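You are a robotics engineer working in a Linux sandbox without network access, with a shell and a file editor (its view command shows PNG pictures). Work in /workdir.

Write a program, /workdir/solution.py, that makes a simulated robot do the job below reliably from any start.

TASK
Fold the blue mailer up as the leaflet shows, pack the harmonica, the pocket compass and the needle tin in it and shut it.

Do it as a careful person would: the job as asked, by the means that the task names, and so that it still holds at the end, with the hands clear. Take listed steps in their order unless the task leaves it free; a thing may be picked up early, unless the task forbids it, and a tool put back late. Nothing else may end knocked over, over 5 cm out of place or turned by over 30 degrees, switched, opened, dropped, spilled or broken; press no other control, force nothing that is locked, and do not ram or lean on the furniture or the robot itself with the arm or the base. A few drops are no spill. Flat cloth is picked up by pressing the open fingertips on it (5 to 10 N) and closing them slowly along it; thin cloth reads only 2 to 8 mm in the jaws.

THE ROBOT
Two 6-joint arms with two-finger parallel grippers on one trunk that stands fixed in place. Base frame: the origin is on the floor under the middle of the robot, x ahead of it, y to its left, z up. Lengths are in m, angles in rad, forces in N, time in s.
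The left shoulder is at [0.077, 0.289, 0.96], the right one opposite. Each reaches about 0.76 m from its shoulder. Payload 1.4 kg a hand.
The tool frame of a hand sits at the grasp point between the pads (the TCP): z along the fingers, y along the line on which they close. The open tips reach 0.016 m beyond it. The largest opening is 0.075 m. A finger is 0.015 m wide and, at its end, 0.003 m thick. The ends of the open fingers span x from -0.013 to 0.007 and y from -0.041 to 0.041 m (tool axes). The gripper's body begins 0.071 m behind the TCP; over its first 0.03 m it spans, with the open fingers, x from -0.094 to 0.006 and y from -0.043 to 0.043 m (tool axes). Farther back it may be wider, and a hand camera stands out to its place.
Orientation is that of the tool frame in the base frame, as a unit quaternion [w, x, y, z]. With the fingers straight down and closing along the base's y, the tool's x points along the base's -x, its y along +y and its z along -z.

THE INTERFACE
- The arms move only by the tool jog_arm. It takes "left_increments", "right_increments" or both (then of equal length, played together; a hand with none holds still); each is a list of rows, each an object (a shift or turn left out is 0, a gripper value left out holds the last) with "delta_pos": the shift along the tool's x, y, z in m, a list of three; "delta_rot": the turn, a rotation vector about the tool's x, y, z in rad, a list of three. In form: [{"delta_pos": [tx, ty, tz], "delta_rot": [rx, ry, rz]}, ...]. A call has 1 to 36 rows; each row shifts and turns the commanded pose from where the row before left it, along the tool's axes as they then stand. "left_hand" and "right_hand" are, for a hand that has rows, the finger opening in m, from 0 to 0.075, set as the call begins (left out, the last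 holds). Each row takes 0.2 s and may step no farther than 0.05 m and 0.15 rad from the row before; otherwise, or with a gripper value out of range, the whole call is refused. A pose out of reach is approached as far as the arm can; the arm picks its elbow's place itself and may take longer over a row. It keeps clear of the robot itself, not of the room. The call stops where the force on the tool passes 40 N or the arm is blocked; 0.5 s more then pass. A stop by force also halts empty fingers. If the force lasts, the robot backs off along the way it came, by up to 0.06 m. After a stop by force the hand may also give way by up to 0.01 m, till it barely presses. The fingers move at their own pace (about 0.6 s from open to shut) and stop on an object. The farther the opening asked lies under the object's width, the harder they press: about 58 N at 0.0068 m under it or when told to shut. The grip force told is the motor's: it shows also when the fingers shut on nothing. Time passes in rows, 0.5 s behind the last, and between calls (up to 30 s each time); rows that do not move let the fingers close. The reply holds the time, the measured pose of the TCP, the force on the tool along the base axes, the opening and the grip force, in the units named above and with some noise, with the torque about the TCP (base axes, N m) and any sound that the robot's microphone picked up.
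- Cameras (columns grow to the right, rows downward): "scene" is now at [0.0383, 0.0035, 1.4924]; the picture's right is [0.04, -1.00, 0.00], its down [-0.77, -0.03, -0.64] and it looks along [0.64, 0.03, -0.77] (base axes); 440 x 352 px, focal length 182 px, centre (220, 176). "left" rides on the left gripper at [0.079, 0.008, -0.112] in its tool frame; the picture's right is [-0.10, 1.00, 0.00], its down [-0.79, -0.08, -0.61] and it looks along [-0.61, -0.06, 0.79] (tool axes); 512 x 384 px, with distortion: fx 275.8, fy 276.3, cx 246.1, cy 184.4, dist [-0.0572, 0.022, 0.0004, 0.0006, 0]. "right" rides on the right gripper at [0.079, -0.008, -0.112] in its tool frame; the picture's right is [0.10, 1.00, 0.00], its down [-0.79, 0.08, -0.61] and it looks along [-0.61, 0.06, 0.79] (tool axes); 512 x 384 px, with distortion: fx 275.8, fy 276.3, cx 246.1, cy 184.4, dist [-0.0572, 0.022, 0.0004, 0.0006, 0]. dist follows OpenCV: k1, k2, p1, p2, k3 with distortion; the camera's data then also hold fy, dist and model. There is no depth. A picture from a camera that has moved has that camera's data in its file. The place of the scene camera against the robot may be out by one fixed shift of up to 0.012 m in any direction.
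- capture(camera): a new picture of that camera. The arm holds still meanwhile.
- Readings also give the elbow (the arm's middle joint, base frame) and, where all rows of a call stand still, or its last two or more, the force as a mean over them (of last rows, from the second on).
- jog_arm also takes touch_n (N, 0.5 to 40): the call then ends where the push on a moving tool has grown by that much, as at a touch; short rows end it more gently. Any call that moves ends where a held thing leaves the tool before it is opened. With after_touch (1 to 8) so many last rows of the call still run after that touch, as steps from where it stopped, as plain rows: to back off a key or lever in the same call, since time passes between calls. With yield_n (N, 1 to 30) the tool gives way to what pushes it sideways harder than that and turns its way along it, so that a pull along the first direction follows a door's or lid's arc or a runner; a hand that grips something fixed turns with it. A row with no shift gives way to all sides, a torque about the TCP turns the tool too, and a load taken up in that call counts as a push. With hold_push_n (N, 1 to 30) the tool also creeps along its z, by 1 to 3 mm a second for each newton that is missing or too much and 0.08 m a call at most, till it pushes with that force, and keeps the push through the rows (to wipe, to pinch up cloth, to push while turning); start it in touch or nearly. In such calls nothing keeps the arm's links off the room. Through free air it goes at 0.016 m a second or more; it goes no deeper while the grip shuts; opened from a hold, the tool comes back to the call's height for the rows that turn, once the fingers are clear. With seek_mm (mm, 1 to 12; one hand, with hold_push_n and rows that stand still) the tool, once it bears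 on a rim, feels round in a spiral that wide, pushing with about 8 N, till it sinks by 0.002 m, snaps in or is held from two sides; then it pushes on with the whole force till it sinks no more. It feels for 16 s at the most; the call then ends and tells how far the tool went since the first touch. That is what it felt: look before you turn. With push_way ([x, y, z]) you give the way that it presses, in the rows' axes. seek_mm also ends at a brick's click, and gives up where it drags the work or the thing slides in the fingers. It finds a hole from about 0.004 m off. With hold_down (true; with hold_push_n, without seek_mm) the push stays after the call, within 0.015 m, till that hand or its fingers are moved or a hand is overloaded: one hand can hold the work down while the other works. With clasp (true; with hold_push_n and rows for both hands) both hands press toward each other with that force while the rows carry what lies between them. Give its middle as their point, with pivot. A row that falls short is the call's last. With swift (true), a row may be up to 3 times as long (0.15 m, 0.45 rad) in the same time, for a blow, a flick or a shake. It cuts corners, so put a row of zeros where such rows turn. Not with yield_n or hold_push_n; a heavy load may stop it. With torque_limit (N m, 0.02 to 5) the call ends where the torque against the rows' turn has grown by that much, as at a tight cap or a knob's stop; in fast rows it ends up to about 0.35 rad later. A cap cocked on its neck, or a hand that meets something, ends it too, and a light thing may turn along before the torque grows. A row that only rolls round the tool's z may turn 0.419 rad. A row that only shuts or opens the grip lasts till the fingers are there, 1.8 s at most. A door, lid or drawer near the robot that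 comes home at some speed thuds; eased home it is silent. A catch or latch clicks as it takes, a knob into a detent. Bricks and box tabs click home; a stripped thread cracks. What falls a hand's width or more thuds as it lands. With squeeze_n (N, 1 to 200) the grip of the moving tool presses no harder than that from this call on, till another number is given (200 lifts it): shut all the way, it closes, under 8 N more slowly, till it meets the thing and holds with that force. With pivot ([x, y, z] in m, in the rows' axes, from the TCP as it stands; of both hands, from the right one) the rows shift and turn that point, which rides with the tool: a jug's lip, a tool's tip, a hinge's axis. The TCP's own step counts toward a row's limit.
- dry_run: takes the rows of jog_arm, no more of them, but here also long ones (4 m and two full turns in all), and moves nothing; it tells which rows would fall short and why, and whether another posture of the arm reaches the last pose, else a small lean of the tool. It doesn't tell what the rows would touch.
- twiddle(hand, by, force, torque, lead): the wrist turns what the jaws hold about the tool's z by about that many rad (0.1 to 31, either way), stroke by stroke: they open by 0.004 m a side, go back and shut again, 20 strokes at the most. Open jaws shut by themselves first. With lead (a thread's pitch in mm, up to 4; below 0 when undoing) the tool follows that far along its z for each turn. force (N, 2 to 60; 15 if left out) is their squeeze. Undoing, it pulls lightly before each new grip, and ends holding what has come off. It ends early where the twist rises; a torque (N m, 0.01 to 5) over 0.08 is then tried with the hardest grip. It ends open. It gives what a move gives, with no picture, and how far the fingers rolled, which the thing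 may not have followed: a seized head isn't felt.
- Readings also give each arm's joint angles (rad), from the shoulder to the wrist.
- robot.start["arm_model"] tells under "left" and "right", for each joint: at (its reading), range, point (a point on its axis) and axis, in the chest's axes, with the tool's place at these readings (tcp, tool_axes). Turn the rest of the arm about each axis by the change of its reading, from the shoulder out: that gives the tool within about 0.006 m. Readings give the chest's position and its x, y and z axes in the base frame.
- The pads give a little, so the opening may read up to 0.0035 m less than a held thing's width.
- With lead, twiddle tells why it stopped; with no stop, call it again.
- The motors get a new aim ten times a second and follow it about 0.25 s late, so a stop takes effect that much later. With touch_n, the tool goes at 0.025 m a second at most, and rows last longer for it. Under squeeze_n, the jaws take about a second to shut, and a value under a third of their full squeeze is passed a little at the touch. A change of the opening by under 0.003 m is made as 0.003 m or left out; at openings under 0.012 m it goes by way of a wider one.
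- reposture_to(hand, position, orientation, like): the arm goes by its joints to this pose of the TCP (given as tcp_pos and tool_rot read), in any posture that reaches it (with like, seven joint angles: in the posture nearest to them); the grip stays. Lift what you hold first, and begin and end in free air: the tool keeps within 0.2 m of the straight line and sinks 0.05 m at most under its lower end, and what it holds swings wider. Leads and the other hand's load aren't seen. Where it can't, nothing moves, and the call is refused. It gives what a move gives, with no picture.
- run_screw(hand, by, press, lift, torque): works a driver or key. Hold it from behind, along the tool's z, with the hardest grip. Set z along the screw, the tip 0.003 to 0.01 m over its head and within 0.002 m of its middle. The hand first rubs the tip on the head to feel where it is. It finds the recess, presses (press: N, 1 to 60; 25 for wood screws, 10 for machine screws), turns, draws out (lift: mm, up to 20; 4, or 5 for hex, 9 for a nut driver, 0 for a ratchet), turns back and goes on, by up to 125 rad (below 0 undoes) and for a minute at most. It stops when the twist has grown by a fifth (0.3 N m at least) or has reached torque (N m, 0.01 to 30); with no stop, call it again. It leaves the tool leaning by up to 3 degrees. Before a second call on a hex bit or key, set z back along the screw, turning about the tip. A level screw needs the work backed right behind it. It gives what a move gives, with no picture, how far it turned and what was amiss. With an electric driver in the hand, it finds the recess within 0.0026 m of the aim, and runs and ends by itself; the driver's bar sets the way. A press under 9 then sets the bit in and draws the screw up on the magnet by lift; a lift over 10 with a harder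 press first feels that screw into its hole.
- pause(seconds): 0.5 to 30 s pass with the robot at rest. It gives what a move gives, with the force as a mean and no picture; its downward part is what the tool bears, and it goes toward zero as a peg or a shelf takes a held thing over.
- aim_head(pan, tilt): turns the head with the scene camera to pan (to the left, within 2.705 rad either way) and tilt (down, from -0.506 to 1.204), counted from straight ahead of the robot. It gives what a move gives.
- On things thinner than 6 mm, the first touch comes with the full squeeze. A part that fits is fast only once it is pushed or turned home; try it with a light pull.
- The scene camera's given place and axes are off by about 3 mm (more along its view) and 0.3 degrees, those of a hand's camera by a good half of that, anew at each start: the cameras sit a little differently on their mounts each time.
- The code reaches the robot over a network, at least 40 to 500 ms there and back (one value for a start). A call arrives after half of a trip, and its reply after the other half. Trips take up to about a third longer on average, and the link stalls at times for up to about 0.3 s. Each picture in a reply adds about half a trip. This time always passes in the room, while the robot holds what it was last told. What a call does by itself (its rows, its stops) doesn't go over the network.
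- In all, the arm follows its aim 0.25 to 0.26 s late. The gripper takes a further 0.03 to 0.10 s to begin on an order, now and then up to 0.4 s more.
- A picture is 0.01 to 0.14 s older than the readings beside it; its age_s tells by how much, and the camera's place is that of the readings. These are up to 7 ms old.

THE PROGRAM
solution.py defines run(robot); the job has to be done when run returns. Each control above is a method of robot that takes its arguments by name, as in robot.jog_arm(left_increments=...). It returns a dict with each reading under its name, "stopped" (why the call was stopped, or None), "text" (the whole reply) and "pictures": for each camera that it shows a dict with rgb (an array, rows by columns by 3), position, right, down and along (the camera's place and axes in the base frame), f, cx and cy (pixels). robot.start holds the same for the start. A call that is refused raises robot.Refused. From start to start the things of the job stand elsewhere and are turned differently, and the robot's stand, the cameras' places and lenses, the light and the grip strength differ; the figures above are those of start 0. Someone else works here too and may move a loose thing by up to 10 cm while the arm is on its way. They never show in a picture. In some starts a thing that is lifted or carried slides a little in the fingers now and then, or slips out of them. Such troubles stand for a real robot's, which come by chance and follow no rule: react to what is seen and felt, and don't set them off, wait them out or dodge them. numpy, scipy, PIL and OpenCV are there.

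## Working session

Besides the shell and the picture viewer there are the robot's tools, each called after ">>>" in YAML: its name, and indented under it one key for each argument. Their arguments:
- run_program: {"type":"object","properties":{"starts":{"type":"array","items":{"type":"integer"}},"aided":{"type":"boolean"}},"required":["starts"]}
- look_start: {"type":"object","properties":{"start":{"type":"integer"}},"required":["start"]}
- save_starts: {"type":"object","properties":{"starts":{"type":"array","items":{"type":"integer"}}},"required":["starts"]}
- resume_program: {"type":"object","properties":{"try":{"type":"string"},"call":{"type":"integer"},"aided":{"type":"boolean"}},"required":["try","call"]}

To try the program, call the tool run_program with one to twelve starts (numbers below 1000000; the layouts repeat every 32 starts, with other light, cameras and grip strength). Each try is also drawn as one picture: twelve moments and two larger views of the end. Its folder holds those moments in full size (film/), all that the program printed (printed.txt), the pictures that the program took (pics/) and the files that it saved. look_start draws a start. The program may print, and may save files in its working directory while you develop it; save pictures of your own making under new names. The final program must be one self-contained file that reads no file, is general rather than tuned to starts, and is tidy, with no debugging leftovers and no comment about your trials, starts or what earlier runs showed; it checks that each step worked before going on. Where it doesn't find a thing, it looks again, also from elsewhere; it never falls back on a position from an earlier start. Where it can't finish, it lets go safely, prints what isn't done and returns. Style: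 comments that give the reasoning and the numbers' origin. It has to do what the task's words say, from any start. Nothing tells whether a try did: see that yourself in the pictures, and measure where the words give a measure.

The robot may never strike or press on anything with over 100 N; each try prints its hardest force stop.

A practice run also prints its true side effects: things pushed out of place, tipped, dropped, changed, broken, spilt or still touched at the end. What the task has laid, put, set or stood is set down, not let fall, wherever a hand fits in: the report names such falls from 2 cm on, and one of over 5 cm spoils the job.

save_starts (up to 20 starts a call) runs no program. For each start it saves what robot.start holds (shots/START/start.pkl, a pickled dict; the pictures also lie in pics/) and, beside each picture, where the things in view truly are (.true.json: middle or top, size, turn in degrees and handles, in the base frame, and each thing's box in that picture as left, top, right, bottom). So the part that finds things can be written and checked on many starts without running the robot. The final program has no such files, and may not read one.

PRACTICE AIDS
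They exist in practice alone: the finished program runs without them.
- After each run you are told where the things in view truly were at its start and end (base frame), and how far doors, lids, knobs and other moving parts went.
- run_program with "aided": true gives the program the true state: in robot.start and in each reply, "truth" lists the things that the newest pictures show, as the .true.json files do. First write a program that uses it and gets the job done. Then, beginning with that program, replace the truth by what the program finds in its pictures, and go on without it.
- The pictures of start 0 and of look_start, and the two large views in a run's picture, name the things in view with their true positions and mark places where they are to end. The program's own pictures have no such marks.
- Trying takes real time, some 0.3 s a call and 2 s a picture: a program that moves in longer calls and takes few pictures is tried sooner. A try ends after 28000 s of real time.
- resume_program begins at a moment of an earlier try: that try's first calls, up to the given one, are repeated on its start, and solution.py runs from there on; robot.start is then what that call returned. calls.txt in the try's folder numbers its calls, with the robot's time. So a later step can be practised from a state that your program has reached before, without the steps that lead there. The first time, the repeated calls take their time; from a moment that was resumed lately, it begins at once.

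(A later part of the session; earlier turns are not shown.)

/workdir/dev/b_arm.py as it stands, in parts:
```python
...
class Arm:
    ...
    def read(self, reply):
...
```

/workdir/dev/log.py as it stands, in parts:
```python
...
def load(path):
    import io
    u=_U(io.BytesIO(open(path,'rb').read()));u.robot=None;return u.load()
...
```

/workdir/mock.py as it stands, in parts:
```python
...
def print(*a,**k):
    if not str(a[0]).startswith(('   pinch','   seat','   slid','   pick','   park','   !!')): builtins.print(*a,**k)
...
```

```bash
cd /workdir; cat dev/p_fold.py
```

```text
class Folder(Placer):
    """The hands' moves on the mailer. Card springs back by over a third of a bend, so each crease is bent to about
    145 degrees and held there to stay near 90."""

    def approach(self, arm, aim, tip, opening, loose=()):
        """Hover at the pose that aim() gives and measure the mailer from there, until the two agree."""
        for _ in range(3):
            pos, rot = aim()
            self.travel(arm, pos, rot, tip, opening)
            self.body.settle(arm, within=3 * MM, rounds=1)
            self.measure(None, *self.arms, loose=loose)
            if np.linalg.norm(aim()[0] - pos) < 0.015:
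                break

    # ---- holding the mailer

    def hold(self, arm, spot, panel='floor', lean=35, pitch=10, force=21, brace=5, via=(0, 0, 0.07)):
        """Press the shut fingers on a panel that lies on the table, braced against the other hand's push."""
        body, tip = self.body, (5, 3 * arm.side, 14)
        self.aside(body.other(arm))
        self.approach(arm, lambda: (self.box.point((*spot, CARD), panel) + self.box.way(via), self.hand(arm, lean, pitch)), tip, 0)
        point = self.box.point((*spot, CARD), panel)
        body.follow(Way(arm, tip).to(point + 0.012 * UP, self.hand(arm, lean, pitch), speed=0.02))
        body.settle(arm, within=2 * MM, rounds=2)
        body.follow(Way(arm, tip).to(point, speed=0.005).to(push=-force * UP - brace * arm.side * self.hand(arm)[:, 1], rows=4))

    def unhold(self, arm, via=(0, 0, 0.08)):
        self.body.follow(Way(arm, arm.tip / MM).by(-arm.lag()[:3] * (1, 1, 0), push=np.zeros(6), rows=3).by(self.box.way(via), speed=0.015))

    def pinch(self, arm, name, grip, opening, folds):
        """Take a panel by its faces, coming in along the fingers. The jaws set the creases to these folds.
        grip(mailer) gives the pose."""
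        def hover():
            pos, rot = grip(self.box.folded(folds))
            return pos - 0.075 * rot[:, 2], rot

        self.aside(self.body.other(arm))
        self.approach(arm, hover, TIP, opening)
        self.box = self.box.folded(folds)
        pos, rot = grip(self.box)
        self.body.follow(Way(arm, TIP).to(pos - 0.06 * rot[:, 2], rot, speed=0.012))
        self.body.settle(arm, within=2 * MM, rounds=2)
        self.body.follow(Way(arm, TIP).to(pos, speed=0.012))
        self.close_on(arm, name)

    def close_on(self, arm, name):
        """Shut gently, in two steps, and note where the hand sits on the panel."""
        thickness = 9 * MM if name == 'floor' else CARD * MM
        self.body.settle(arm, within=1.5 * MM, rounds=2)
        self.body.rest(arm, opening=thickness + 0.006)
        self.body.rest(arm, rows=3, opening=0)
        print('   pinch', name, arm.hand, '%.1f' % (arm.gap * 1e3))
        if not -0.002 < arm.gap - thickness < 0.002:
            raise Trouble('the %s hand has missed the %s' % (arm.hand, name))
        pos, rot = arm.pose(arm.q_aim, np.array(TIP) * MM)
        self.held = name, self.box.local(pos, name), self.box.frame(name)[0].T @ rot

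    def pinch_front(self, arm):
        """Take the standing front wall from above, the hand leaning away along it."""
        tilt = rot_x(-30 * arm.side) @ rot_z(-90 * arm.side) @ DOWN
        self.pinch(arm, FRONT, lambda box: (box.point((-90, 45 * arm.side, CARD / 2), FRONT), rot_z(box.yaw) @ tilt), 0.036, {FRONT: 90})

    def pinch_tuck(self, arm):
        """Take the tuck flap from above. That holds the lid, leaning back a little so that its wings clear the sides."""
        tilt = rot_y(-10) @ rot_x(-30 * arm.side) @ rot_z(-90 * arm.side) @ DOWN
        self.pinch(arm, TUCK, lambda box: (box.point((232, 35 * arm.side, CARD / 2), TUCK), rot_z(box.yaw) @ tilt), 0.06, {LID: -6, TUCK: 16})

    def pinch_side(self, arm):
        self.pinch(arm, 'floor', lambda box: (box.point((-5, 85 * arm.side, 32)), self.hand(arm, 0, 28)), 0.04, {})

    def pinch_ear(self, arm):
        """Take the folded back ear from above and bear down on it, which sets the back wall upright."""
        name = arm.hand + ' back ear'

        def grip(box):
            rot = box.frame(name)[0] @ box.folded({BACK: 90}).frame(name)[0].T @ self.hand(arm, 0, 40)
            return box.point((82, 115 * arm.side, CARD / 2), name), rot

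        self.pinch(arm, name, grip, 0.036, {name: 90})
        self.carry(arm, self.box.sweep([BACK], [self.box.folds[BACK]], [90.1], step=4))

    def carry(self, arm, states, weight=0.0):
        """Take the pinched panel through these states of the mailer, bearing down on it with a weight (N)."""
        (name, spot, rot), way = self.held, Way(arm, TIP)
        for box in states:
            way.to(box.point(spot, name), box.frame(name)[0] @ rot, push=-weight * UP)
        self.body.follow(way)
        self.box = states[-1]

    def move_to(self, arm, place):
        start, end = self.box.state()[:3], np.array(place)
        count = int(max(abs(end - start)[2] / 3, np.linalg.norm((end - start)[:2]) / 0.01)) + 2
        self.carry(arm, [self.box.moved(*at) for at in np.linspace(start, end, count)])
        self.body.settle(arm, within=1.5 * MM, rounds=3)

    def press_down(self, arm):
        self.body.follow(Way(arm, TIP).to(push=-12 * UP, rows=3))

    def roll_box(self, arm, angle):
        """Tip the pinched mailer about the edge of its floor on the holder's side."""
        name, spot, rot = self.held
        edge, spin = self.box.point((0, 88 * arm.side, 0)), turn(self.box.way((1, 0, 0)), -angle * arm.side * DEG)
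        pos, rot = edge + spin @ (self.box.point(spot, name) - edge), spin @ self.box.frame(name)[0] @ rot
        self.body.follow(Way(arm, TIP).to(push=np.zeros(6), rows=2).to(pos + angle * MM * UP, rot, rows=4))
        self.body.settle(arm, within=1.5 * MM, rounds=2)

    # ---- bending creases

    def lift(self, arm, name, spot, moment, end_on=12.0):
        """Start a flat flap: a pad presses end-on against its cut edge and carries it up to 44 degrees by friction.
        The first 21 degrees of a bend are elastic; the crease's moment (N m) grows over them."""
        body, panel, gap = self.body, PANELS[name], 30
        tip, spot = (1, gap / 2 * arm.side, 14), np.array([*spot, 0.0])
        radius = (spot - panel.hinge) @ panel.outward * MM
        self.approach(arm, lambda: (self.box.point(spot + 10 * panel.outward, name) + 0.06 * UP, self.hand(arm, 8)), tip, gap * MM)
        box, rot = self.box, self.hand(arm, 8)
        start, outward = box.point(spot, name), box.way(panel.outward, name)
        body.follow(Way(arm, tip).to(start + 0.007 * (outward + UP), rot, speed=0.015))
        body.settle(arm, within=2 * MM, rounds=2)
        body.follow(Way(arm, tip).to(start + 0.005 * outward, push=-3 * UP, speed=0.004).to(start, push=-3 * UP - 5 * outward, rows=3)
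                    .to(push=-3 * UP - end_on * outward, rows=3).to(push=-end_on * outward, rows=2))

        def station(fold, share):
            bent = box.folded({name: fold})
            along, normal = bent.way(panel.outward, name), bent.way(UP, name)
            return bent.point(spot, name), rot, normal * share * moment / radius - end_on * along, [normal]

        finger, rest = Finger(arm, tip, [7]), box.folds[name]
        if self.steer({finger: [station(fold, min(1, (fold - rest) / 21)) for fold in np.arange(rest + 2, 45, 2)]}, 3, astray=0.022):
            self.steer({finger: [station(44 - 21 * s, 1 - s) for s in np.linspace(0.2, 1, 5)]}, 5)
        self.box = box.folded({name: 12})
        body.follow(Way(arm, tip).to(push=np.zeros(3), rows=3).by(0.025 * self.box.way(panel.outward, name), speed=0.01).by(0.04 * UP, speed=0.02))

    def tilt_up(self, arm, name, spot, angle, pitch=8, seconds=0, holder=None):
        """Slide one finger's pad under a flap's edge and raise it. Where the flap lies flat, the hand that holds the
        mailer tips it for that moment."""
        body, gap, panel = self.body, 40, PANELS[name]
        tip = (3, gap / 2 * arm.side, 16)

        def under(out):
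            point = self.box.point((*spot, 0), name) + out * self.box.way(panel.outward)
            return np.r_[point[:2], TABLE + 0.006 if holder else max(TABLE + 0.004, point[2] - 0.008)]

        self.approach(arm, lambda: (under(0.04) + 0.05 * UP, self.hand(arm, 53, pitch)), tip, gap * MM)
        box, outward = self.box, self.box.way(panel.outward)
        if holder:
            self.roll_box(holder, 5)
        body.follow(Way(arm, tip).to(under(0.033), self.hand(arm, 53, pitch), speed=0.012))
        body.settle(arm, within=1.5 * MM, rounds=2)
        body.follow(Way(arm, tip).to(under(0.008), speed=0.005))
        if holder:
            self.roll_box(holder, 0)
            self.press_down(holder)

        def station(fold):
            bent = box.folded({name: fold})
            normal, along = bent.way(UP, name), bent.way(panel.outward, name)
            return bent.point((*spot, 0), name), self.hand(arm, np.interp(fold, (0, 120), (53, 38)), pitch), 3 * normal, [normal, along]

        self.bend(Finger(arm, tip, (9, 2.5)), station, box.folds[name], angle, seconds, 0.65 * angle)
        body.follow(Way(arm, tip).to(station(0.4 * angle)[0] + 0.01 * outward, push=np.zeros(6), speed=0.008).by(0.035 * outward, speed=0.01))
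        self.box = box.folded({name: 0.6 * (angle - 9)})

    def bend(self, finger, station, first, angle, seconds, back_to):
        """Push a flap to an angle, hold it, and go back with it so that it doesn't snap."""
        self.steer({finger: [station(fold) for fold in np.r_[np.arange(first, angle, 5), [angle] * 6]]})
        if seconds:
            self.robot.pause(seconds=seconds)
        self.steer({finger: [station(fold) for fold in np.arange(angle, back_to, -6)]})

    def scoop(self, arm, name, spot, pitch=22, opening=0.026):
        """Take a low flap by its faces: the lower finger goes under its edge and lifts it into line with the jaws."""
        body, panel = self.body, PANELS[name]

        def under(out):
            raised = self.box.folded({name: max(self.box.folds[name], 36)})
            along, normal = -raised.way(panel.outward, name), raised.way(UP, name)
            across = cross(normal, along)
            rot = np.array([across, normal, along]).T * (np.array([1, 1, 1]) if across[0] < 0 else np.array([-1, -1, 1]))
            point = self.box.point((*spot, 0), name) + out * self.box.way(panel.outward, panel.parent)
            point[2] = max(TABLE + 0.007, point[2] - 0.008)
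            return point + opening / 2 * normal, rot @ rot_y(-pitch)

        self.approach(arm, lambda: (under(0.046)[0] + 0.05 * UP, under(0)[1]), TIP, opening)
        body.follow(Way(arm, TIP).to(*under(0.036), speed=0.012))
        body.settle(arm, within=2 * MM, rounds=2)
        body.follow(Way(arm, TIP).to(under(0.006)[0], speed=0.006))
        self.box = self.box.folded({name: max(self.box.folds[name], 36)})
        body.follow(Way(arm, TIP).to(self.box.point((*spot, CARD / 2), name), speed=0.005))
        self.close_on(arm, name)

    def raise_lid(self, arm):
        """Lift the back wall by the far end of the lid; a light pull along the lid keeps the creases between straight."""
        self.scoop(arm, TUCK, (253, 0))
        box, (_, spot, rot), chain = self.box, self.held, (BACK, LID, TUCK)

        def station(bent, pull):
            return (bent.point(spot, TUCK), bent.frame(TUCK)[0] @ rot, bent.way((pull, 0, 0), LID),
                    [bent.way(UP, LID), np.r_[0, 0, 0, bent.way((0, 1, 0))]])

        finger, start = Finger(arm, TIP, (10, 0.6)), [box.folds[name] for name in chain]
        self.steer({finger: [station(bent, 1) for bent in box.sweep(chain, start, (start[0] + 15, 8, 14), (80, 8, 7), step=4)]})
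        self.robot.pause(seconds=5)
        self.steer({finger: [station(bent, 0) for bent in box.sweep(chain, (80, 8, 7), (45, 2, 17), step=4)]})
        self.let_go(arm)
        self.box = box.folded({BACK: 40, LID: 0, TUCK: 17})

    def push_wall(self, arm, name, v, angle, last_lean, pitch):
        """Reach in under a wall that is raised a little, and push it over with the shut fingertips."""
        body, tip, outward = self.body, (3, -2 * arm.side, 16), PANELS[name].outward
        spot = 99.5 * outward + (0, v, 0)

        def station(fold):
            bent = self.box.folded({name: fold})
            normal, along = bent.way(UP, name), bent.way(outward, name)
            return (bent.point(spot, name), self.hand(arm, np.interp(fold, (70, 120), (56, last_lean)), pitch),
                    normal * np.clip((fold - self.box.folds[name] + 8) / 12, 0, 4), [normal, along])

        def ahead(out, up=0.0):
            pos, rot = station(max(16, self.box.folds[name] - 25))[:2]
            return pos + self.box.way(out * outward + up * UP), rot

        far = np.interp(self.box.folds[name], (40, 80), (0.17, 0.05)) if name == BACK else 0.03   # clear of the lid
        self.approach(arm, lambda: ahead(far + 0.03, 0.02), tip, 0, loose=[name])
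        body.follow(Way(arm, tip).to(*ahead(far, 0.008 * (name == BACK)), speed=0.012))
        body.settle(arm, within=2 * MM, rounds=2)
        body.follow(Way(arm, tip).to(*ahead(0), speed=0.008))
        self.bend(Finger(arm, tip, (9, 2.5)), station, max(20, self.box.folds[name] - 20), angle, 15, 95)
        body.follow(Way(arm, tip).to(station(70)[0] + self.box.way(0.03 * outward), push=np.zeros(6), speed=0.008))
        # Near the end of the bend, the ears meet the flat side walls and are bent back a little.
        self.box = self.box.folded({name: 86, **{ear: -14 for ear in CREASES if PANELS[ear].parent == name and ear.endswith('ear')}})

    def push_flap(self, arm, name):
        """Bend an ear or a wing of the lid in with the shut fingertips."""
        body, tip, panel = self.body, (1, 0, 11), PANELS[name]
        u, v, angle, pitch, force = {FRONT: (-72, 123, 140, 15, 1.0), BACK: (72, 123, 138, 24, 1.0), LID: (172, 119, 159, 40, 1.6)}[panel.parent]

        def station(fold):
            bent = self.box.folded({name: fold})
            normal = bent.way(UP, name)
            return (bent.point((u, v * arm.side, -4), name), self.hand(arm, 52, np.interp(fold, (90, 140), (27, pitch))),
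                    normal * np.clip(fold / 12, 0, force), [normal, bent.way(panel.outward, name)])

        def beside(fold, out, up):
            pos, rot = station(fold)[:2]
            return pos + self.box.way((0, out * arm.side, up)), rot

        first = self.box.folds[name] - 20
        self.approach(arm, lambda: beside(first, 0.045, 0.035), tip, 0)
        body.follow(Way(arm, tip).to(*beside(first, 0, 0), speed=0.012))
        body.settle(arm, within=2 * MM, rounds=2)
        self.bend(Finger(arm, tip, (5, 2.5)), station, first + 6, angle, 12, 75)
        body.follow(Way(arm, tip).to(station(60)[0], push=np.zeros(6), speed=0.008).to(beside(60, 0.05, 0.03)[0], speed=0.012))
        self.box = self.box.folded({name: 84})

    def roll_in(self, arm):
        """One finger sweeps the side over its ears and down inside, both squeeze it double, and the palm between
        them presses on its top until the tabs are in the floor."""
        body, side, gap, pitch = self.body, arm.side, 50, 48
        tip = (4, -side * gap / 2, 15)

        def station(v, w, lean, force, slope):
            normal, along = (self.box.way((0, side * np.sin(a * DEG), -np.cos(a * DEG))) for a in (slope, slope - 90))
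            return self.box.point((26, side * v, w)), self.hand(arm, lean, pitch), force * normal, [normal, along]

        # The path (v, w, lean, force, slope of the card) follows the inner wall's end as it swings in.
        keys = [(88.3 + 108 * np.cos(a * DEG), 108 * np.sin(a * DEG), 52, 1.5 * min(1, (a - 30) / 40), a - 180) for a in range(30, 91, 5)]
        path = np.array([(88, 108, 52, 3, -90), (70, 102, 50, 3, -68), (55, 91, 45, 3, -45), (47, 78, 34, 3, -22),
                         (44.7, 66, 25, 3, 0), (42, 50, 15, 3, 20), (42, 33, 6, 3, 35)])
        keys += list(np.linspace(path[:-1], path[1:], 5, axis=1)[:, 1:].reshape(-1, 5))
        self.approach(arm, lambda: (station(*keys[0])[0] + self.box.way((0, 0.04 * side, 0.01)), station(*keys[0])[1]), tip, gap * MM,
                      loose=[arm.hand + ' outer wall'])
        box, stations = self.box, [station(*key) for key in keys]
        body.follow(Way(arm, tip).to(*stations[0][:2], speed=0.01))
        body.settle(arm, within=2 * MM, rounds=2)
        self.steer({Finger(arm, tip, (9, 2.5)): stations + stations[-1:] * 4})
        tip, rot = (4, 0, 15), self.hand(arm, 0, pitch)
        body.follow(Way(arm, tip).to(box.point((26, side * 72, 28)), rot, push=-2 * UP, rows=3), openings={arm: 0.036})
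        body.follow(Way(arm, tip).to(box.point((26, side * 82, 22)), push=-1 * UP, rows=3), openings={arm: 0.022})
        clicked = self.seat(arm, pitch)
        self.let_go(arm, back=0.09)
        self.box = box.folded({arm.hand + name: 90 for name in (' outer wall', ' wall top', ' inner wall')})
        return clicked

    def seat(self, arm, pitch):
        body, box, side, tip, palm = self.body, self.box, arm.side, (4, 0, 15), (6, 0, -71)
        body.heard = ''
        for twist in (0.6, 1.0, 0.4):
            torque = box.way((side * twist, 0, 0))
            body.follow(Way(arm, tip).to(box.point((26, side * 85, 20)), self.hand(arm, 0, pitch), push=np.zeros(6), rows=3))
            body.rest(arm, rows=3, opening=0)
            body.follow(Way(arm, tip).to(push=np.r_[-8 * UP, torque], rows=3))
            body.rest(arm, rows=1)
            body.rest(arm, rows=3, opening=0.012)
            body.follow(Way(arm, palm).to(box.point((-39, side * 84, 66)), self.hand(arm, -2, pitch), speed=0.004).to(push=np.r_[-22 * UP, torque], rows=3))
            body.rest(arm, rows=3)
            if 'click' in body.heard:
                return True
        return False

    def bend_tuck(self, arm):
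        """Bend the pinched tuck flap forward as far as the wrist can follow; 10 N keep the mailer from sliding."""
        chain = (LID, TUCK)
        self.press_down(arm)
        self.carry(arm, self.box.sweep(chain, (-6, 16), (-12, 88), step=3), weight=10)
        WATCH(self, {Finger(arm, TIP, [0]): 0}, 0)
        self.robot.pause(seconds=5)
        self.carry(arm, self.box.sweep(chain, (-12, 88), (-5, 50), step=3), weight=6)

    def close_lid(self, arm, tuck=118):
        """Straddle the corner between lid and tuck flap: the front finger pushes the flap down, the jaws carry the
        corner as a wedge into the mailer, and the rear finger presses the lid home. The flap passes the front wall
        from 107 degrees on; bent beyond 130 it would no longer press on that wall, which is what holds the lid."""
        body, v, chain = self.body, 15 * arm.side, (LID, TUCK)

        def hand(pitch):
            return rot_z(self.box.yaw) @ rot_y(-pitch) @ rot_x(-20 * arm.side) @ rot_z(-90 * arm.side) @ DOWN

        def on_tuck(bent, force):
            normal = bent.way(UP, TUCK)
            return bent.point((214.1 + np.interp(bent.folds[TUCK], (50, 110), (37, 44)), v, 0), TUCK), hand(1), force * normal, [normal, bent.way((1, 0, 0), TUCK)]

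        def wedge(fold):
            bent = self.box.folded({LID: fold, TUCK: tuck})
            normal = bent.way(UP, LID)
            return bent.point((214.1 + 41, v, 0), TUCK), hand(1 + fold / 2), np.clip(fold / 10, 0, 1.5) * normal - UP, [normal, bent.way((1, 0, 0), LID)]

        def on_lid(fold, pitch, force):
            bent = self.box.folded({LID: fold})
            normal = bent.way(UP, LID)
            return bent.point((214.1 - 42, v, 0), LID), hand(pitch), force * normal, [normal, bent.way((1, 0, 0), LID)]

        def jaws(gap, side, station):
            finger.tip = (2, side * arm.side * gap / 2, 16)
            body.follow(finger.way([station] * 2), openings={arm: gap * MM})
            WATCH(self, {finger: 0}, gap)
            finger.make_up(station[3])

        finger = Finger(arm, (2, -arm.side * 26, 16), (3, 2.5))
        self.aside(body.other(arm))
        self.approach(arm, lambda: (on_tuck(self.box, 0)[0] + 0.04 * UP, hand(1)), finger.tip, 0.052)
        lid, first = (self.box.folds[name] for name in chain)
        body.follow(Way(arm, finger.tip).to(on_tuck(self.box, 0)[0] + 0.01 * UP, speed=0.008))
        body.settle(arm, within=1.5 * MM, rounds=3)
        self.steer({finger: [on_tuck(bent, min(2.5, (bent.folds[TUCK] - first) / 8)) for bent in self.box.sweep(chain, (lid, first), (lid + 2, 90), (0, 110), step=4)]})
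        finger = Finger(arm, finger.tip, (5, 2.5))
        jaws(40, -1, wedge(2))
        self.steer({finger: [wedge(fold) for fold in range(4, 41, 3)]})
        self.box = self.box.folded({LID: 38, TUCK: tuck})
        self.measure(None, *self.arms, loose=[LID], doubt=10, shift=0.012)
        jaws(44, -1, wedge(43))
        self.steer({finger: [wedge(fold) for fold in [*range(46, 68, 3), 68, 68]]})
        for gap, pitch in ((48, 24), (54, 14), (66, 8)):
            jaws(gap, 1, on_lid(69, pitch, 2.5))
        self.steer({finger: [on_lid(fold, 8, 4) for fold in [*range(72, 94, 3), 94, 94]]})
        self.robot.pause(seconds=15)
        body.follow(Way(arm, finger.tip).by(0.06 * UP, push=np.zeros(3), speed=0.004))
        self.box = self.box.folded({LID: 90, TUCK: 90})
```

```bash
cd /workdir; cat dev/q_job.py dev/x_util.py dev/log.py dev/e1.py dev/e3.py dev/e4.py; cat mock.py
```

```text
class Job(Folder):
    """The steps of the leaflet, each one checked."""

    def fold_of(self, *names):
        self.measure(None, *self.arms, loose=names, doubt=45)
        return self.box.folds[names[0]]

    def start_flap(self, arm, name, edge, moment):
        for attempt in range(5):
            self.lift(arm, name, edge, moment, end_on=12 + attempt)
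            if self.fold_of(name) > 9:
                return
        raise Trouble('the %s does not come off the table' % name)

    def start_front(self):
        left, right = self.arms
        self.hold(left, (-5, 25))
        self.start_flap(right, FRONT, (-114.3, 25), 0.24)
        self.unhold(left)
        for _ in range(3):
            if self.box.folds[FRONT] > 21:
                break
            self.hold(left, (15, 25), force=18, brace=2)
            self.tilt_up(right, FRONT, (-105, 25), 50)
            self.fold_of(FRONT)
            self.unhold(left)

    def start_tuck(self):
        left, right = self.arms
        self.hold(right, (165, 0), LID)
        self.start_flap(left, TUCK, (271.2, 0), 0.2)
        self.unhold(right)

    def fold_back(self):
        left, right = self.arms
        self.hold(right, (-20, 0), force=19, brace=0, lean=42)
        self.raise_lid(left)
        self.push_wall(left, BACK, 0, 148, 35, 10)
        self.unhold(right)
        self.fold_of(BACK)

    def fold_front(self):
        left, right = self.arms
        self.hold(left, (22, 36), force=20, brace=2, lean=-4, pitch=24, via=(-0.022, 0.01, 0.085))
        self.push_wall(right, FRONT, -22, 142, 56, 0)
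        self.unhold(left, via=(-0.022, 0.01, 0.1))
        self.fold_of(FRONT)

    def turn_round(self):
        self.pinch_front(self.left)
        self.move_to(self.left, self.lengthwise)

    def fold_ears(self, arm):
        holder = self.body.other(arm)
        self.press_down(holder)
        for name in (arm.hand + ' front ear', arm.hand + ' back ear'):
            self.push_flap(arm, name)
            self.fold_of(name)
        self.let_go(holder)

    def fold_side(self, arm):
        holder = self.body.other(arm)
        self.press_down(holder)
        self.tilt_up(arm, arm.hand + ' outer wall', (0, 203 * arm.side), 88, pitch=15, holder=holder)
        clicked = self.roll_in(arm)
        self.let_go(holder)
        if self.fold_of(arm.hand + ' outer wall') < 78 or not clicked:
            raise Trouble('the %s side has not clicked home' % arm.hand)
        self.box = self.box.folded({name: 90 for name in (FRONT, BACK, arm.hand + ' front ear', arm.hand + ' back ear')})
        self.fast |= {arm.hand + name for name in (' outer wall', ' wall top', ' inner wall', ' front ear', ' back ear')}

    def right_ears(self):
        self.fold_ears(self.right)

    def left_ears(self):
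        self.pinch_front(self.right)
        self.fold_ears(self.left)

    def right_side(self):
        self.pinch_ear(self.left)
        self.fold_side(self.right)

    def left_side(self):
        self.pinch_side(self.right)
        self.move_to(self.right, self.lengthwise)
        self.fold_side(self.left)
        self.fast |= {FRONT, BACK}
        self.aside(*self.arms)
        self.measure(None, *self.arms)

    def pack_all(self):
        harmonica, compass, tin = self.things
        self.pack(harmonica, 23, 0, 12, lean=19)
        self.pack(compass, -18, -26, 22)
        self.pack(tin, -18, 30, 22)

    def fold_wings(self):
        for arm in self.arms:
            holder = self.body.other(arm)
            self.pinch_tuck(holder)
            self.push_flap(arm, arm.hand + ' lid wing')
            if arm is self.right:
                self.aside(arm)
                self.move_to(holder, (max(0.395, self.table.edge + 0.068), 0.03, 0))
                self.bend_tuck(holder)
            self.let_go(holder)

    def shut(self):
        self.close_lid(self.left)
        self.aside(*self.arms)
        self.fold_of(LID)

    STEPS = ['take_stock', 'clear_table', 'place_blank', 'start_front', 'start_tuck', 'fold_back', 'fold_front', 'turn_round', 'right_ears',
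             'left_ears', 'right_side', 'left_side', 'pack_all', 'fold_wings', 'shut']

import sys as _sys
np.set_printoptions(precision=1,suppress=True,linewidth=200)
SHOW=();VERBOSE=False;KEEP=True;WATCHING=None;_kept=[0]
def C(a): return np.cos(a*DEG)
def S(a): return np.sin(a*DEG)
def caller(skip=2,n=2):
    f=_sys._getframe(skip);who=[]
    while f and len(who)<n and f.f_code.co_name not in('main','run'):
        if f.f_code.co_name not in('approach','fold_of','<lambda>','measure','bend','steer','follow','rest','steps','dry','step','row'): who.append(f.f_code.co_name)
        f=f.f_back
    return '<'.join(who)
def show(arm,tag='',M=None):
    p,R=arm.pose(tip=arm.tip);Q=M.frame()[0].T if M else np.eye(3);lag=arm.lag()
    print(tag,arm.hand[0],'at',M.local(p) if M else p*1000,'lag',Q@lag[:3]*1000,Q@lag[3:]/DEG,'push',Q@arm.push[:3],'F',Q@arm.force,'gap %.1f'%(arm.gap*1000))
def short(k): return ''.join(w[0] for w in k.split())
def tfolds(): return {t['name'][12:]:t['now'] for t in ROBOT.truth.values() if 'now' in t and t['name'].startswith('blue mailer ')}
def ang(*names):
    T={short(k):v for k,v in tfolds().items()}
    return ' '.join('%s=%.0f'%(n,T[n]) for n in (names or T) if n in T and (names or abs(T[n])>2))
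def tmailer(M):
    m=ROBOT.truth['blue mailer']
    y=(m['yaw']+90-M.yaw+90)%180-90+M.yaw
    return Mailer(m['centre'][0],m['centre'][1],y,{**M.folds,**tfolds()})
def overlay(view,M,name=None,k=2):
    im=cv2.resize(view.rgb[:,:,::-1].copy(),None,fx=k,fy=k,interpolation=cv2.INTER_CUBIC)
    for n,p in PANELS.items():
        e=np.roll(p.outline,-1,axis=0)
        rim=np.concatenate([np.linspace(a,b,6,endpoint=False) for a,b in zip(p.outline,e)])
        px=view.project(M.point(rim+UP*CARD/2,n))
        cv2.polylines(im,[np.round((np.clip(px,-3e3,3e3)+.5)*k*8-4).astype(np.int32)],True,(0,255,255),1,cv2.LINE_AA,3)
    if view.marks is not None:
        for p in view.marks[2]: cv2.circle(im,tuple(np.round((p+.5)*k*8-4).astype(int).tolist()),10,(0,0,255),-1,cv2.LINE_AA,3)
    if view.camera.arm: im=im[::-1,::-1].copy()
    if name: cv2.imwrite(name,im)
    return im
def note(*a):
    with open('notes.txt','a') as o: print(ROBOT.n,*a,file=o)
def MEASURED(J,views,prior,doubts,misfit):
    M=J.box
    if not ROBOT.truth:
        note('M',caller(),'%.0f %.0f %.1f'%(M.x*1e3,M.y*1e3,M.yaw),' '.join('%s=%.0f'%(short(k),v) for k,v in M.folds.items() if abs(v)>3),'misfit %.2f'%misfit)
        if KEEP: keep('m%04d'%ROBOT.n,dict(views=views,prior=prior,doubts=doubts,est=M,truth=None,who=caller()))
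        return
    T=tmailer(M);off=getattr(J,'off',np.zeros(2));T=T.moved(T.x+off[0],T.y+off[1],T.yaw)
    e=M.state()-T.state();p=prior.state()-T.state()
    note('M',caller(),'err %.0f %.0f %.1f (prior %.0f %.0f %.1f)'%(e[0]*1e3,e[1]*1e3,e[2],p[0]*1e3,p[1]*1e3,p[2]),
         ' '.join('%s=%.0f%s'%(short(k),T.folds[k],'(%+.0f)'%d if abs(d)>2.5 else '') for k,d in zip(CREASES,e[3:]) if abs(T.folds[k])>3 or abs(d)>2.5),'misfit %.2f'%misfit)
    if KEEP: keep('m%04d'%ROBOT.n,dict(views=views,prior=prior,doubts=doubts,est=M,truth=T,who=caller()))
def WATCH(J,tracks,first):
    if not WATCHING or not any(w in caller(2,4) for w in WATCHING): return
    arm=list(tracks)[0].arm;J.look(arm);Q=J.box.frame()[0].T
    note('  w',first,ang(*SHOW),'box',(J.box.local(tmailer(J.box).point((0,0,0))+np.r_[J.off,0])[:2]).round(),'%.1f'%(ROBOT.truth['blue mailer']['centre'][2]*1e3-741),*['| at %s push %s lag %s'%(J.box.local(f.arm.pose(tip=f.arm.tip)[0]).round().astype(int),Q@f.arm.push[:3],(Q@f.arm.lag()[:3]*1e3).round().astype(int)) for f in tracks])
def steps(J,last=None):
    for name in J.STEPS[getattr(J,'done',0):]:
        note('=====',name)
        getattr(J,name)();J.done=J.STEPS.index(name)+1
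        checkpoint(J,name)
        if name==last: break
CHEAT=True
def tthing(J,thing):
    t=ROBOT.truth[thing.name];pos=np.array(t['centre'][:2])+getattr(J,'off',0)
    if thing.round: return pos-0.003*rot_z(t['yaw']+90)[:2,0],wrap(t['yaw']+90)
    return pos,(t['yaw']+90)%180-90
_spot,_find=Packer.spot,Packer.find_things
def _spot2(J,arm,thing):
    J.before=thing.pos,thing.yaw;ok=_spot(J,arm,thing)
    if CHEAT and ROBOT.truth: thing.pos,thing.yaw=tthing(J,thing);return True
    return ok
def _find2(J,things,views,tints):
    _find(J,things,views,tints)
    if ROBOT.truth:
        if not hasattr(J,'off'): J.off=np.array([J.box.x,J.box.y])-ROBOT.truth['blue mailer']['centre'][:2];note('off',J.off*1e3)
        note('F',*[(short(t.name),None if t.pos is None else ((t.pos-tthing(J,t)[0])*1e3).round()) for t in things if t.name in ROBOT.truth])
    if KEEP: keep('f%04d'%ROBOT.n,dict(views=views,box=J.box,truth={t.name:tthing(J,t) for t in things if t.name in ROBOT.truth}))
    if CHEAT and ROBOT.truth:
        for t in things: t.pos,t.yaw=tthing(J,t)
Packer.spot,Packer.find_things=_spot2,_find2
def SPOTTED(J,thing,view,score,pos,yaw):
    T=tthing(J,thing) if thing.name in ROBOT.truth else None
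    note('S',thing.name,'%.2f'%score,*(((pos-T[0])*1e3,0 if thing.round else round((yaw-T[1]+90)%180-90)) if T else (pos*1e3,yaw)))
    if KEEP: keep('s%04d'%ROBOT.n,dict(view=view,box=J.box,name=thing.name,before=J.before,truth=T))

import pickle as _pickle, base64 as _b64, zlib as _zlib, traceback as _tb
class Logged:
    """dev only: counts calls"""
    def __init__(s, robot, n=0):
        s.r = robot; s.start = robot.start; s.Refused = robot.Refused; s.n = n; s.last = robot.start; s.truth = {}
    def __getattr__(s, n):
        if n.startswith('__'): raise AttributeError(n)
        f = getattr(s.r, n)
        def g(**k):
            s.n += 1
            r = f(**k); s.last = r
            for t in r.get('truth', []): s.truth[t['name']] = t
            if 'left_ft_force' in r:
                import sys
                f_ = sys._getframe(1); who = []
                while f_ and len(who) < 12:
                    if f_.f_code.co_name not in ('send', 'follow', 'run', '<genexpr>'): who.append('%s:%d' % (f_.f_code.co_name, f_.f_lineno))
                    if f_.f_code.co_name in ('main', 'work'): break
                    f_ = f_.f_back
                with open('log.txt', 'a') as o:
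                    o.write('%d %.1f %s%s L%s %.1f R%s %.1f %s\n' % (s.n, r['t'], 'l' * ('left_increments' in k), 'r' * ('right_increments' in k), np.round(r['left_ft_force']).astype(int), r['left_finger_gap'] * 1e3,
                            np.round(r['right_ft_force']).astype(int), r['right_finger_gap'] * 1e3, '<'.join(who[:3])))
            return r
        return g
def _dump(o):
    if isinstance(o, (Arm, Body, Camera, Mailer, Chain, Job)) or type(o).__name__ in ('Thing',):
        return o
class _P(_pickle.Pickler):
    def persistent_id(s, o):
        if isinstance(o, Logged): return 'robot'
        if isinstance(o, type) and globals().get(o.__name__) is o and o.__module__ == __name__: return 'cls:' + o.__name__
class _U(_pickle.Unpickler):
    def persistent_load(s, k):
        return s.robot if k == 'robot' else globals()[k[4:]]
def checkpoint(job, name):
    import io
    job.body.reply = None
    f = io.BytesIO(); _P(f).dump(job)
    n = job.body.robot.n
    open('state_%s.txt' % name, 'w').write('%d %s' % (n, _b64.b64encode(_zlib.compress(f.getvalue())).decode()))
    note('== checkpoint', name, 't', job.body.robot.last.get('t'))
def keep(name,obj):
    import io
    f=io.BytesIO();_P(f).dump(obj);open(name+'.pk','wb').write(f.getvalue())
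def load(path):
    import io
    u=_U(io.BytesIO(open(path,'rb').read()));u.robot=None;return u.load()
def _gs(s):
    d={k:v for k,v in s.__dict__.items() if k not in('blueness','cardness','tints')};d['rgb']=cv2.imencode('.png',s.rgb)[1];d['hidden']=cv2.imencode('.png',s.hidden)[1];return d
def _ss(s,d):
    s.__dict__.update(d);s.rgb=cv2.imdecode(d['rgb'],1)
    if 'hidden' in d: s.hidden=cv2.imdecode(d['hidden'],0)
View.__getstate__=_gs;View.__setstate__=_ss
def run(robot):
    import io
    if RESUME:
        n, blob = RESUME.split()
        robot = Logged(robot, int(n))
        u = _U(io.BytesIO(_zlib.decompress(_b64.b64decode(blob)))); u.robot = robot
        job = u.load()
    else:
        robot = Logged(robot); job = Job(robot)
    global ROBOT; ROBOT = robot
    global print
    import builtins;_print=builtins.print
    def print(*a,file=None,**k):
        if file is None: note(*a)
        else: _print(*a,file=file,**k)
    try: main(job)
    except Trouble as e:
        t='TROUBLE %s @ %s'%(e,'<'.join('%s:%d'%(f.name,f.lineno) for f in _tb.extract_tb(e.__traceback__)[:1:-1]));note(t);_print(t)
    else: _print('all steps done')
_rest=Body.rest
def rest(s,*a,**k):
    _rest(s,*a,**k)
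    if caller(2,1)=='seat' and ROBOT.truth:
        h=a[0].hand[0];JJ.look(a[0]);A=a[0];Q=JJ.box.frame()[0].T
        note('  r',k,' '.join('%s=%.1f'%(short(n),v) for n,v in tfolds().items() if short(n) in('fw','bw',*(h+x for x in('ow','wt','iw')))),'grip',A.grip,'gap %.1f'%(A.gap*1e3),JJ.box.local(A.pose(tip=np.array((4,0,15))*MM)[0]),'lean %.1f'%(np.arcsin((Q@A.pose()[1][:,1])[2])/DEG*A.side),'F',Q@A.force)
Body.rest=rest
def main(J):
    global JJ;JJ=J
    steps(J)
SHOW=('fw','bw','l','tf','llw','rlw')
def main(J):
    global JJ,WATCHING;JJ=J
    steps(J,'pack_all') if J.done<13 else 0
    WATCHING=['fold_wings','shut']
    steps(J)
SHOW=('l','tf','llw','rlw')
def main(J):
    global JJ,WATCHING;JJ=J
    J.done=max(J.done,13)
    WATCHING=['bend_tuck','shut']
    steps(J)
_bend=Folder.bend
def bend(s,finger,station,first,angle,seconds,back_to):
    s.steer({finger: [station(fold) for fold in np.r_[np.arange(first, angle, 5), [angle] * 6]]})
    global WATCHING;w=WATCHING;WATCHING=[''];WATCH(s,{finger:0},-1);s.look();WATCHING=w
    s.robot.pause(seconds=seconds)
    s.steer({finger: [station(fold) for fold in np.arange(angle, back_to, -6)]})
Folder.bend=bend
# kinematic dry run of the whole job from a saved state: python3 mock.py runs/X/state_name.txt ...
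exec(open('/workdir/lib.py').read())
import io,time,sys,traceback,builtins
def loadstate(path,robot=None):
    n,blob=open(path).read().split();u=_U(io.BytesIO(_zlib.decompress(_b64.b64decode(blob))));u.robot=robot;return u.load()
class Mock:
    truth={};n=0;last={};rows=0;tree=None
    def pause(s,**k): pass
STAT={}
def worst(kind,v):
    k=(kind,caller(4,2));STAT[k]=min(STAT.get(k,9e9),v)
_row=Arm.row
def row(a):
    r=_row(a);J=ROBOT.job
    worst('limit '+a.hand[0],np.minimum(a.q_aim-a.chain.low,a.chain.high-a.q_aim).min()/DEG)
    b=a.balls(a.q_told);worst('plate '+a.hand[0],Worker.gaps(NONE,b).min()*1e3)
    o=J.body.other(a);worst('hands told',room_between(b,o.balls(o.q_told))*1e3)
    b=a.balls();worst('hands',room_between(b,o.balls())*1e3)
    if ROBOT.tree is None: ROBOT.tree=cKDTree(J.table.cloud)
    worst('room '+a.hand[0],(ROBOT.tree.query(b[:,:3])[0]-b[:,3]).min()*1e3)
    worst('lag '+a.hand[0],-np.linalg.norm(a.pose(a.q_told)[0]-a.pose(a.q_aim)[0])*1e3)
    return r
Arm.row=row;NONE=cKDTree(np.zeros((1,3)))
LIM={'limit':2.7,'plate':4,'hands':20,'room':12,'lag':-155}
def report():
    for (kind,who),v in STAT.items():
        if v<LIM[kind.split()[0]]: print('     !',kind,'%.0f'%v,who)
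    STAT.clear()
def send(body,rows,openings=None,**k):
    ROBOT.n+=1;ROBOT.rows+=len(next(iter(rows.values())))
    for a,o in (openings or {}).items(): a.opening=a.gap=float(o)
    for a in rows: a.q=a.q_aim.copy()
    if openings and 0.012 in openings.values(): body.heard='click'
Body.send=send
Body.settle=lambda s,*a,**k:None
Job.measure=lambda s,*a,**k:None
Job.spot=lambda s,*a:True
Job.offset=lambda s,*a:0.0
Job.in_box=lambda s,*a:True
Job.holds=lambda s,*a:True
_close=Folder.close_on
def close_on(s,arm,name):
    try: _close(s,arm,name)
    except Trouble:
        pos, rot = arm.pose(arm.q_aim, np.array(TIP) * MM)
        s.held = name, s.box.local(pos, name), s.box.frame(name)[0].T @ rot
Job.close_on=close_on
def print(*a,**k):
    if not str(a[0]).startswith(('   pinch','   seat','   slid','   pick','   park','   !!')): builtins.print(*a,**k)
def dry(J,first=None,last=None):
    global ROBOT;ROBOT=J.robot=J.body.robot=Mock();ROBOT.job=J
    for name in J.STEPS[J.done:]:
        t=time.time();n=ROBOT.n
        try: getattr(J,name)()
        except Trouble as e:
            report();print('TROUBLE',name,e,'<'.join('%s:%d'%(f.name,f.lineno) for f in traceback.extract_tb(e.__traceback__)[:0:-1]));return False
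        report()
        if VERB: print('==',name,ROBOT.n-n,'calls %.1fs'%(time.time()-t))
        if name==last: break
    return True
VERB=False
if __name__=='__main__':
    for p in sys.argv[1:]:
        print('####',p);J=loadstate(p);J.choose_places() if J.done==1 else 0;dry(J)
```

```bash
cd /workdir; cat lib.py sv.py look58.py; ls runs/*/f0*.pk; ls runs/*/s0*.pk | wc -l; ls runs/058_start*/survey.pk; ls shots/0 shots/0/pics; cat shots/0/pics/*scene.true.json | head -80
```

```text
import glob
_src=''.join(open(f).read() for f in sorted(glob.glob('/workdir/dev/[a-w]_*.py')))+open('/workdir/dev/x_util.py').read()+open('/workdir/dev/log.py').read()
exec(compile(_src,'lib','exec'))
exec(open('lib.py').read())
rows=[]
for p in ['runs/063_start0/f0088.pk','runs/063_start2/f0088.pk','runs/068_start5/f0092.pk','runs/068_start13/f0085.pk','runs/068_start22/f0089.pk','runs/068_start24/f0089.pk']:
    d=load(p);V=d['views'];row=[]
    for name,(pos,yaw) in d['truth'].items():
        L=[np.where(v.hidden[...,None]>0,np.nan,v.rgb.astype(np.float32)).astype(np.float32) for v in V]
        tops=[v.from_above(l,pos,0.08,0.001,TABLE+0.016,(np.nan,)*3,steep=True) for v,l in zip(V,L)]
        ok=[t for t in tops if np.isfinite(t[50:110,50:110]).all()]
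        m=np.nanmedian(tops,0);print(p,name,len(ok))
        row+= [np.nan_to_num(m),np.nan_to_num(ok[-1]) if ok else 0*np.nan_to_num(m)]
    rows.append(np.hstack(row))
cv2.imwrite('v/a.png',cv2.resize(np.vstack(rows)[:,:,::-1].astype(np.uint8),None,fx=1.3,fy=1.3))
exec(open('lib.py').read())
import sys
ims=[]
for s in (25,23,16,21,2):
    D=load('runs/058_start%s/survey.pk'%s)
    M=D['more']
    for v in [M[1],M[3],M[4],M[5]]: ims.append(cv2.resize(np.ascontiguousarray(v.rgb[::-1,::-1]),(480,360)))
W=np.vstack([np.hstack(ims[i:i+4]) for i in range(0,len(ims),4)])
cv2.imwrite('v/a.png',W[:,:,::-1])
runs/060_start24/f0081.pk
runs/062_start0/f0093.pk
runs/062_start13/f0087.pk
runs/062_start2/f0088.pk
runs/062_start22/f0088.pk
runs/063_start0/f0088.pk
runs/063_start13/f0084.pk
runs/063_start2/f0088.pk
runs/063_start24/f0082.pk
runs/067_start13/f0084.pk
runs/067_start13/f0830.pk
runs/067_start22/f0087.pk
runs/067_start24/f0082.pk
runs/067_start5/f0085.pk
runs/068_start13/f0085.pk
runs/068_start22/f0089.pk
runs/068_start24/f0089.pk
runs/068_start5/f0092.pk
94
runs/058_start13/survey.pk
runs/058_start16/survey.pk
runs/058_start2/survey.pk
runs/058_start21/survey.pk
runs/058_start23/survey.pk
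runs/058_start25/survey.pk
shots/0:
pics
start.pkl

shots/0/pics:
000_left.json
000_left.png
000_left.true.json
000_right.json
000_right.png
000_right.true.json
000_scene.json
000_scene.png
000_scene.true.json
{"time_s": 0.0, "things": [{"name": "blue mailer", "centre": [0.397, 0.024, 0.741], "size": [0.176, 0.103, 0.003], "yaw": -75.0, "tilt": 0, "foot_top_z": [0.74, 0.743], "box": [197, 208, 241, 237]}, {"name": "harmonica", "centre": [0.457, -0.278, 0.748], "size": [0.1, 0.027, 0.017], "yaw": -58.0, "tilt": 0, "foot_top_z": [0.74, 0.757], "box": [275, 204, 295, 219]}, {"name": "blue mailer inside", "top": [0.401, 0.025, 0.743], "size": [0.132, 0.076], "yaw": -75.0}, {"name": "pocket compass", "centre": [0.553, -0.219, 0.748], "size": [0.048, 0.054, 0.016], "yaw": 12.0, "tilt": 0, "foot_top_z": [0.74, 0.756], "box": [264, 189, 275, 198]}, {"name": "needle tin", "centre": [0.441, 0.24, 0.748], "size": [0.048, 0.036, 0.016], "yaw": -14.0, "tilt": 0, "foot_top_z": [0.74, 0.756], "box": [166, 204, 177, 216]}, {"name": "blue mailer left front ear", "centre": [0.29, 0.106, 0.741], "handles": [[0.289, 0.123, 0.741]], "moves": "turns", "axis": [0.96, 0.26, 0.0], "pivot": [0.294, 0.084, 0.741], "now": -0.0, "shut_open": [90.0, 0.0], "box": [191, 238, 204, 253]}, {"name": "blue mailer left outer wall", "centre": [0.365, 0.14, 0.741], "moves": "turns", "axis": [0.96, 0.26, 0.0], "pivot": [0.374, 0.109, 0.741], "now": -0.0, "shut_open": [90.0, 0.0], "box": [184, 215, 201, 241]}, {"name": "blue mailer left wall top", "centre": [0.356, 0.173, 0.741], "moves": "turns", "axis": [0.96, 0.26, 0.0], "pivot": [0.357, 0.17, 0.741], "now": -0.0, "shut_open": [90.0, 0.0]}, {"name": "blue mailer front wall", "centre": [0.317, 0.002, 0.741], "moves": "turns", "axis": [-0.26, 0.96, 0.0], "pivot":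 [0.347, 0.01, 0.741], "now": 0.0, "shut_open": [90.0, 0.0], "box": [202, 228, 245, 252]}, {"name": "blue mailer left inner wall", "centre": [0.347, 0.206, 0.741], "handles": [[0.341, 0.229, 0.741]], "moves": "turns", "axis": [0.96, 0.26, 0.0], "pivot": [0.355, 0.176, 0.741], "now": -0.0, "shut_open": [90.0, 0.0], "box": [168, 220, 184, 243]}, {"name": "blue mailer left back ear", "centre": [0.447, 0.149, 0.741], "handles": [[0.439, 0.164, 0.741]], "moves": "turns", "axis": [0.96, 0.26, 0.0], "pivot": [0.455, 0.128, 0.741], "now": 0.0, "shut_open": [90.0, 0.0], "box": [187, 204, 198, 217]}, {"name": "blue mailer back wall", "centre": [0.477, 0.046, 0.741], "moves": "turns", "axis": [0.26, -0.96, 0.0], "pivot": [0.447, 0.037, 0.741], "now": -0.0, "shut_open": [90.0, 0.0], "box": [196, 197, 234, 215]}, {"name": "blue mailer right front ear", "centre": [0.346, -0.101, 0.741], "handles": [[0.355, -0.117, 0.741]], "moves": "turns", "axis": [-0.96, -0.26, 0.0], "pivot": [0.338, -0.08, 0.741], "now": -0.0, "shut_open": [90.0, 0.0], "box": [241, 227, 254, 242]}, {"name": "blue mailer right outer wall", "centre": [0.428, -0.092, 0.741], "moves": "turns", "axis": [-0.96, -0.26, 0.0], "pivot": [0.42, -0.061, 0.741], "now": -0.0, "shut_open": [90.0, 0.0], "box": [235, 205, 255, 228]}, {"name": "copper shield can", "centre": [0.405, -0.57, 0.773], "size": [0.049, 0.049, 0.066], "yaw": -90.0, "tilt": 0, "foot_top_z": [0.74, 0.806], "box": [348, 213, 369, 230]}, {"name": "blue mailer left lid wing", "centre": [0.529, 0.164, 0.741], "handles": [[0.532, 0.188, 0.741]], "moves": "turns", "axis": [0.96, 0.26, 0.0], "pivot": [0.534, 0.141, 0.741], "now": 0.0, "shut_open": [90.0, 0.0]}]}
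```

```bash
cd /workdir; python3 sv.py; python3 - <<'E'
exec(open('lib.py').read())
import collections
for p in sorted(glob.glob('runs/*/s0*.pk')):
    d=load(p);print(p,d['name'],d['truth'] is not None, end=' | ')
E
```

```text
runs/063_start0/f0088.pk harmonica 5
runs/063_start0/f0088.pk pocket compass 2
runs/063_start0/f0088.pk needle tin 5
runs/063_start2/f0088.pk harmonica 2
runs/063_start2/f0088.pk pocket compass 7
runs/063_start2/f0088.pk needle tin 2
runs/068_start5/f0092.pk harmonica 4
runs/068_start5/f0092.pk pocket compass 1
runs/068_start5/f0092.pk needle tin 3
runs/068_start13/f0085.pk harmonica 3
runs/068_start13/f0085.pk pocket compass 4
runs/068_start13/f0085.pk needle tin 0
runs/068_start22/f0089.pk harmonica 4
runs/068_start22/f0089.pk pocket compass 3
runs/068_start22/f0089.pk needle tin 2
runs/068_start24/f0089.pk harmonica 3
runs/068_start24/f0089.pk pocket compass 3
runs/068_start24/f0089.pk needle tin 3
runs/060_start24/s0085.pk harmonica True | runs/061_start24/s0085.pk harmonica True | runs/061_start24/s0102.pk harmonica True | runs/061_start24/s0106.pk pocket compass True | runs/061_start24/s0124.pk pocket compass True | runs/062_start0/s0099.pk harmonica True | runs/062_start0/s0115.pk harmonica True | runs/062_start0/s0120.pk pocket compass True | runs/062_start0/s0137.pk pocket compass True | runs/062_start0/s0142.pk needle tin True | runs/062_start0/s0160.pk needle tin True | runs/062_start13/s0090.pk harmonica True | runs/062_start13/s0108.pk harmonica True | runs/062_start13/s0112.pk pocket compass True | runs/062_start13/s0132.pk pocket compass True | runs/062_start2/s0093.pk harmonica True | runs/062_start2/s0114.pk harmonica True | runs/062_start2/s0119.pk pocket compass True | runs/062_start2/s0137.pk pocket compass True | runs/062_start22/s0094.pk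 harmonica True | runs/062_start22/s0111.pk harmonica True | runs/062_start22/s0116.pk needle tin True | runs/062_start22/s0135.pk needle tin True | runs/063_start0/s0092.pk harmonica True | runs/063_start0/s0109.pk harmonica True | runs/063_start0/s0113.pk pocket compass True | runs/063_start0/s0130.pk pocket compass True | runs/063_start0/s0135.pk needle tin True | runs/063_start0/s0153.pk needle tin True | runs/063_start13/s0089.pk harmonica True | runs/063_start13/s0104.pk harmonica True | runs/063_start13/s0108.pk pocket compass True | runs/063_start13/s0126.pk pocket compass True | runs/063_start2/s0093.pk harmonica True | runs/063_start2/s0110.pk harmonica True | runs/063_start2/s0115.pk pocket compass True | runs/063_start2/s0136.pk pocket compass True | runs/063_start24/s0087.pk harmonica True | runs/063_start24/s0108.pk harmonica True | runs/063_start24/s0113.pk pocket compass True | runs/063_start24/s0130.pk pocket compass True | runs/067_start13/s0089.pk harmonica True | runs/067_start13/s0105.pk harmonica True | runs/067_start13/s0109.pk pocket compass True | runs/067_start13/s0126.pk pocket compass True | runs/067_start13/s0776.pk harmonica True | runs/067_start22/s0093.pk harmonica True | runs/067_start22/s0112.pk harmonica True | runs/067_start22/s0118.pk needle tin True | runs/067_start22/s0137.pk needle tin True | runs/067_start24/s0086.pk harmonica True | runs/067_start24/s0102.pk harmonica True | runs/067_start24/s0106.pk pocket compass True | runs/067_start24/s0124.pk pocket compass True | runs/067_start5/s0090.pk harmonica True | runs/067_start5/s0111.pk harmonica True | runs/067_start5/s0115.pk pocket compass True | runs/067_start5/s0132.pk pocket compass True | runs/067_start5/s0137.pk needle tin True | runs/067_start5/s0158.pk needle tin True | runs/068_start13/s0090.pk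 harmonica True | runs/068_start13/s0106.pk harmonica True | runs/068_start13/s0109.pk harmonica True | runs/068_start13/s0125.pk harmonica True | runs/068_start13/s0130.pk pocket compass True | runs/068_start13/s0148.pk pocket compass True | runs/068_start13/s0846.pk harmonica True | runs/068_start13/s0878.pk pocket compass True | runs/068_start13/s0906.pk needle tin True | runs/068_start13/s0925.pk needle tin True | runs/068_start13/s0930.pk needle tin True | runs/068_start22/s0094.pk harmonica True | runs/068_start22/s0112.pk harmonica True | runs/068_start22/s0117.pk harmonica True | runs/068_start22/s0134.pk harmonica True | runs/068_start22/s0140.pk needle tin True | runs/068_start22/s0158.pk needle tin True | runs/068_start22/s0869.pk harmonica True | runs/068_start24/s0093.pk harmonica True | runs/068_start24/s0109.pk harmonica True | runs/068_start24/s0114.pk pocket compass True | runs/068_start24/s0132.pk pocket compass True | runs/068_start5/s0097.pk harmonica True | runs/068_start5/s0115.pk harmonica True | runs/068_start5/s0120.pk pocket compass True | runs/068_start5/s0140.pk pocket compass True | runs/068_start5/s0146.pk needle tin True | runs/068_start5/s0161.pk needle tin True | runs/068_start5/s0853.pk harmonica True | runs/070_start13/s0832.pk harmonica True | runs/070_start13/s0862.pk pocket compass True | runs/070_start13/s0898.pk needle tin True | runs/070_start13/s0919.pk needle tin True | runs/070_start13/s0924.pk needle tin True | /workdir/sv.py:9: RuntimeWarning: All-NaN slice encountered
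  m=np.nanmedian(tops,0);print(p,name,len(ok))
```

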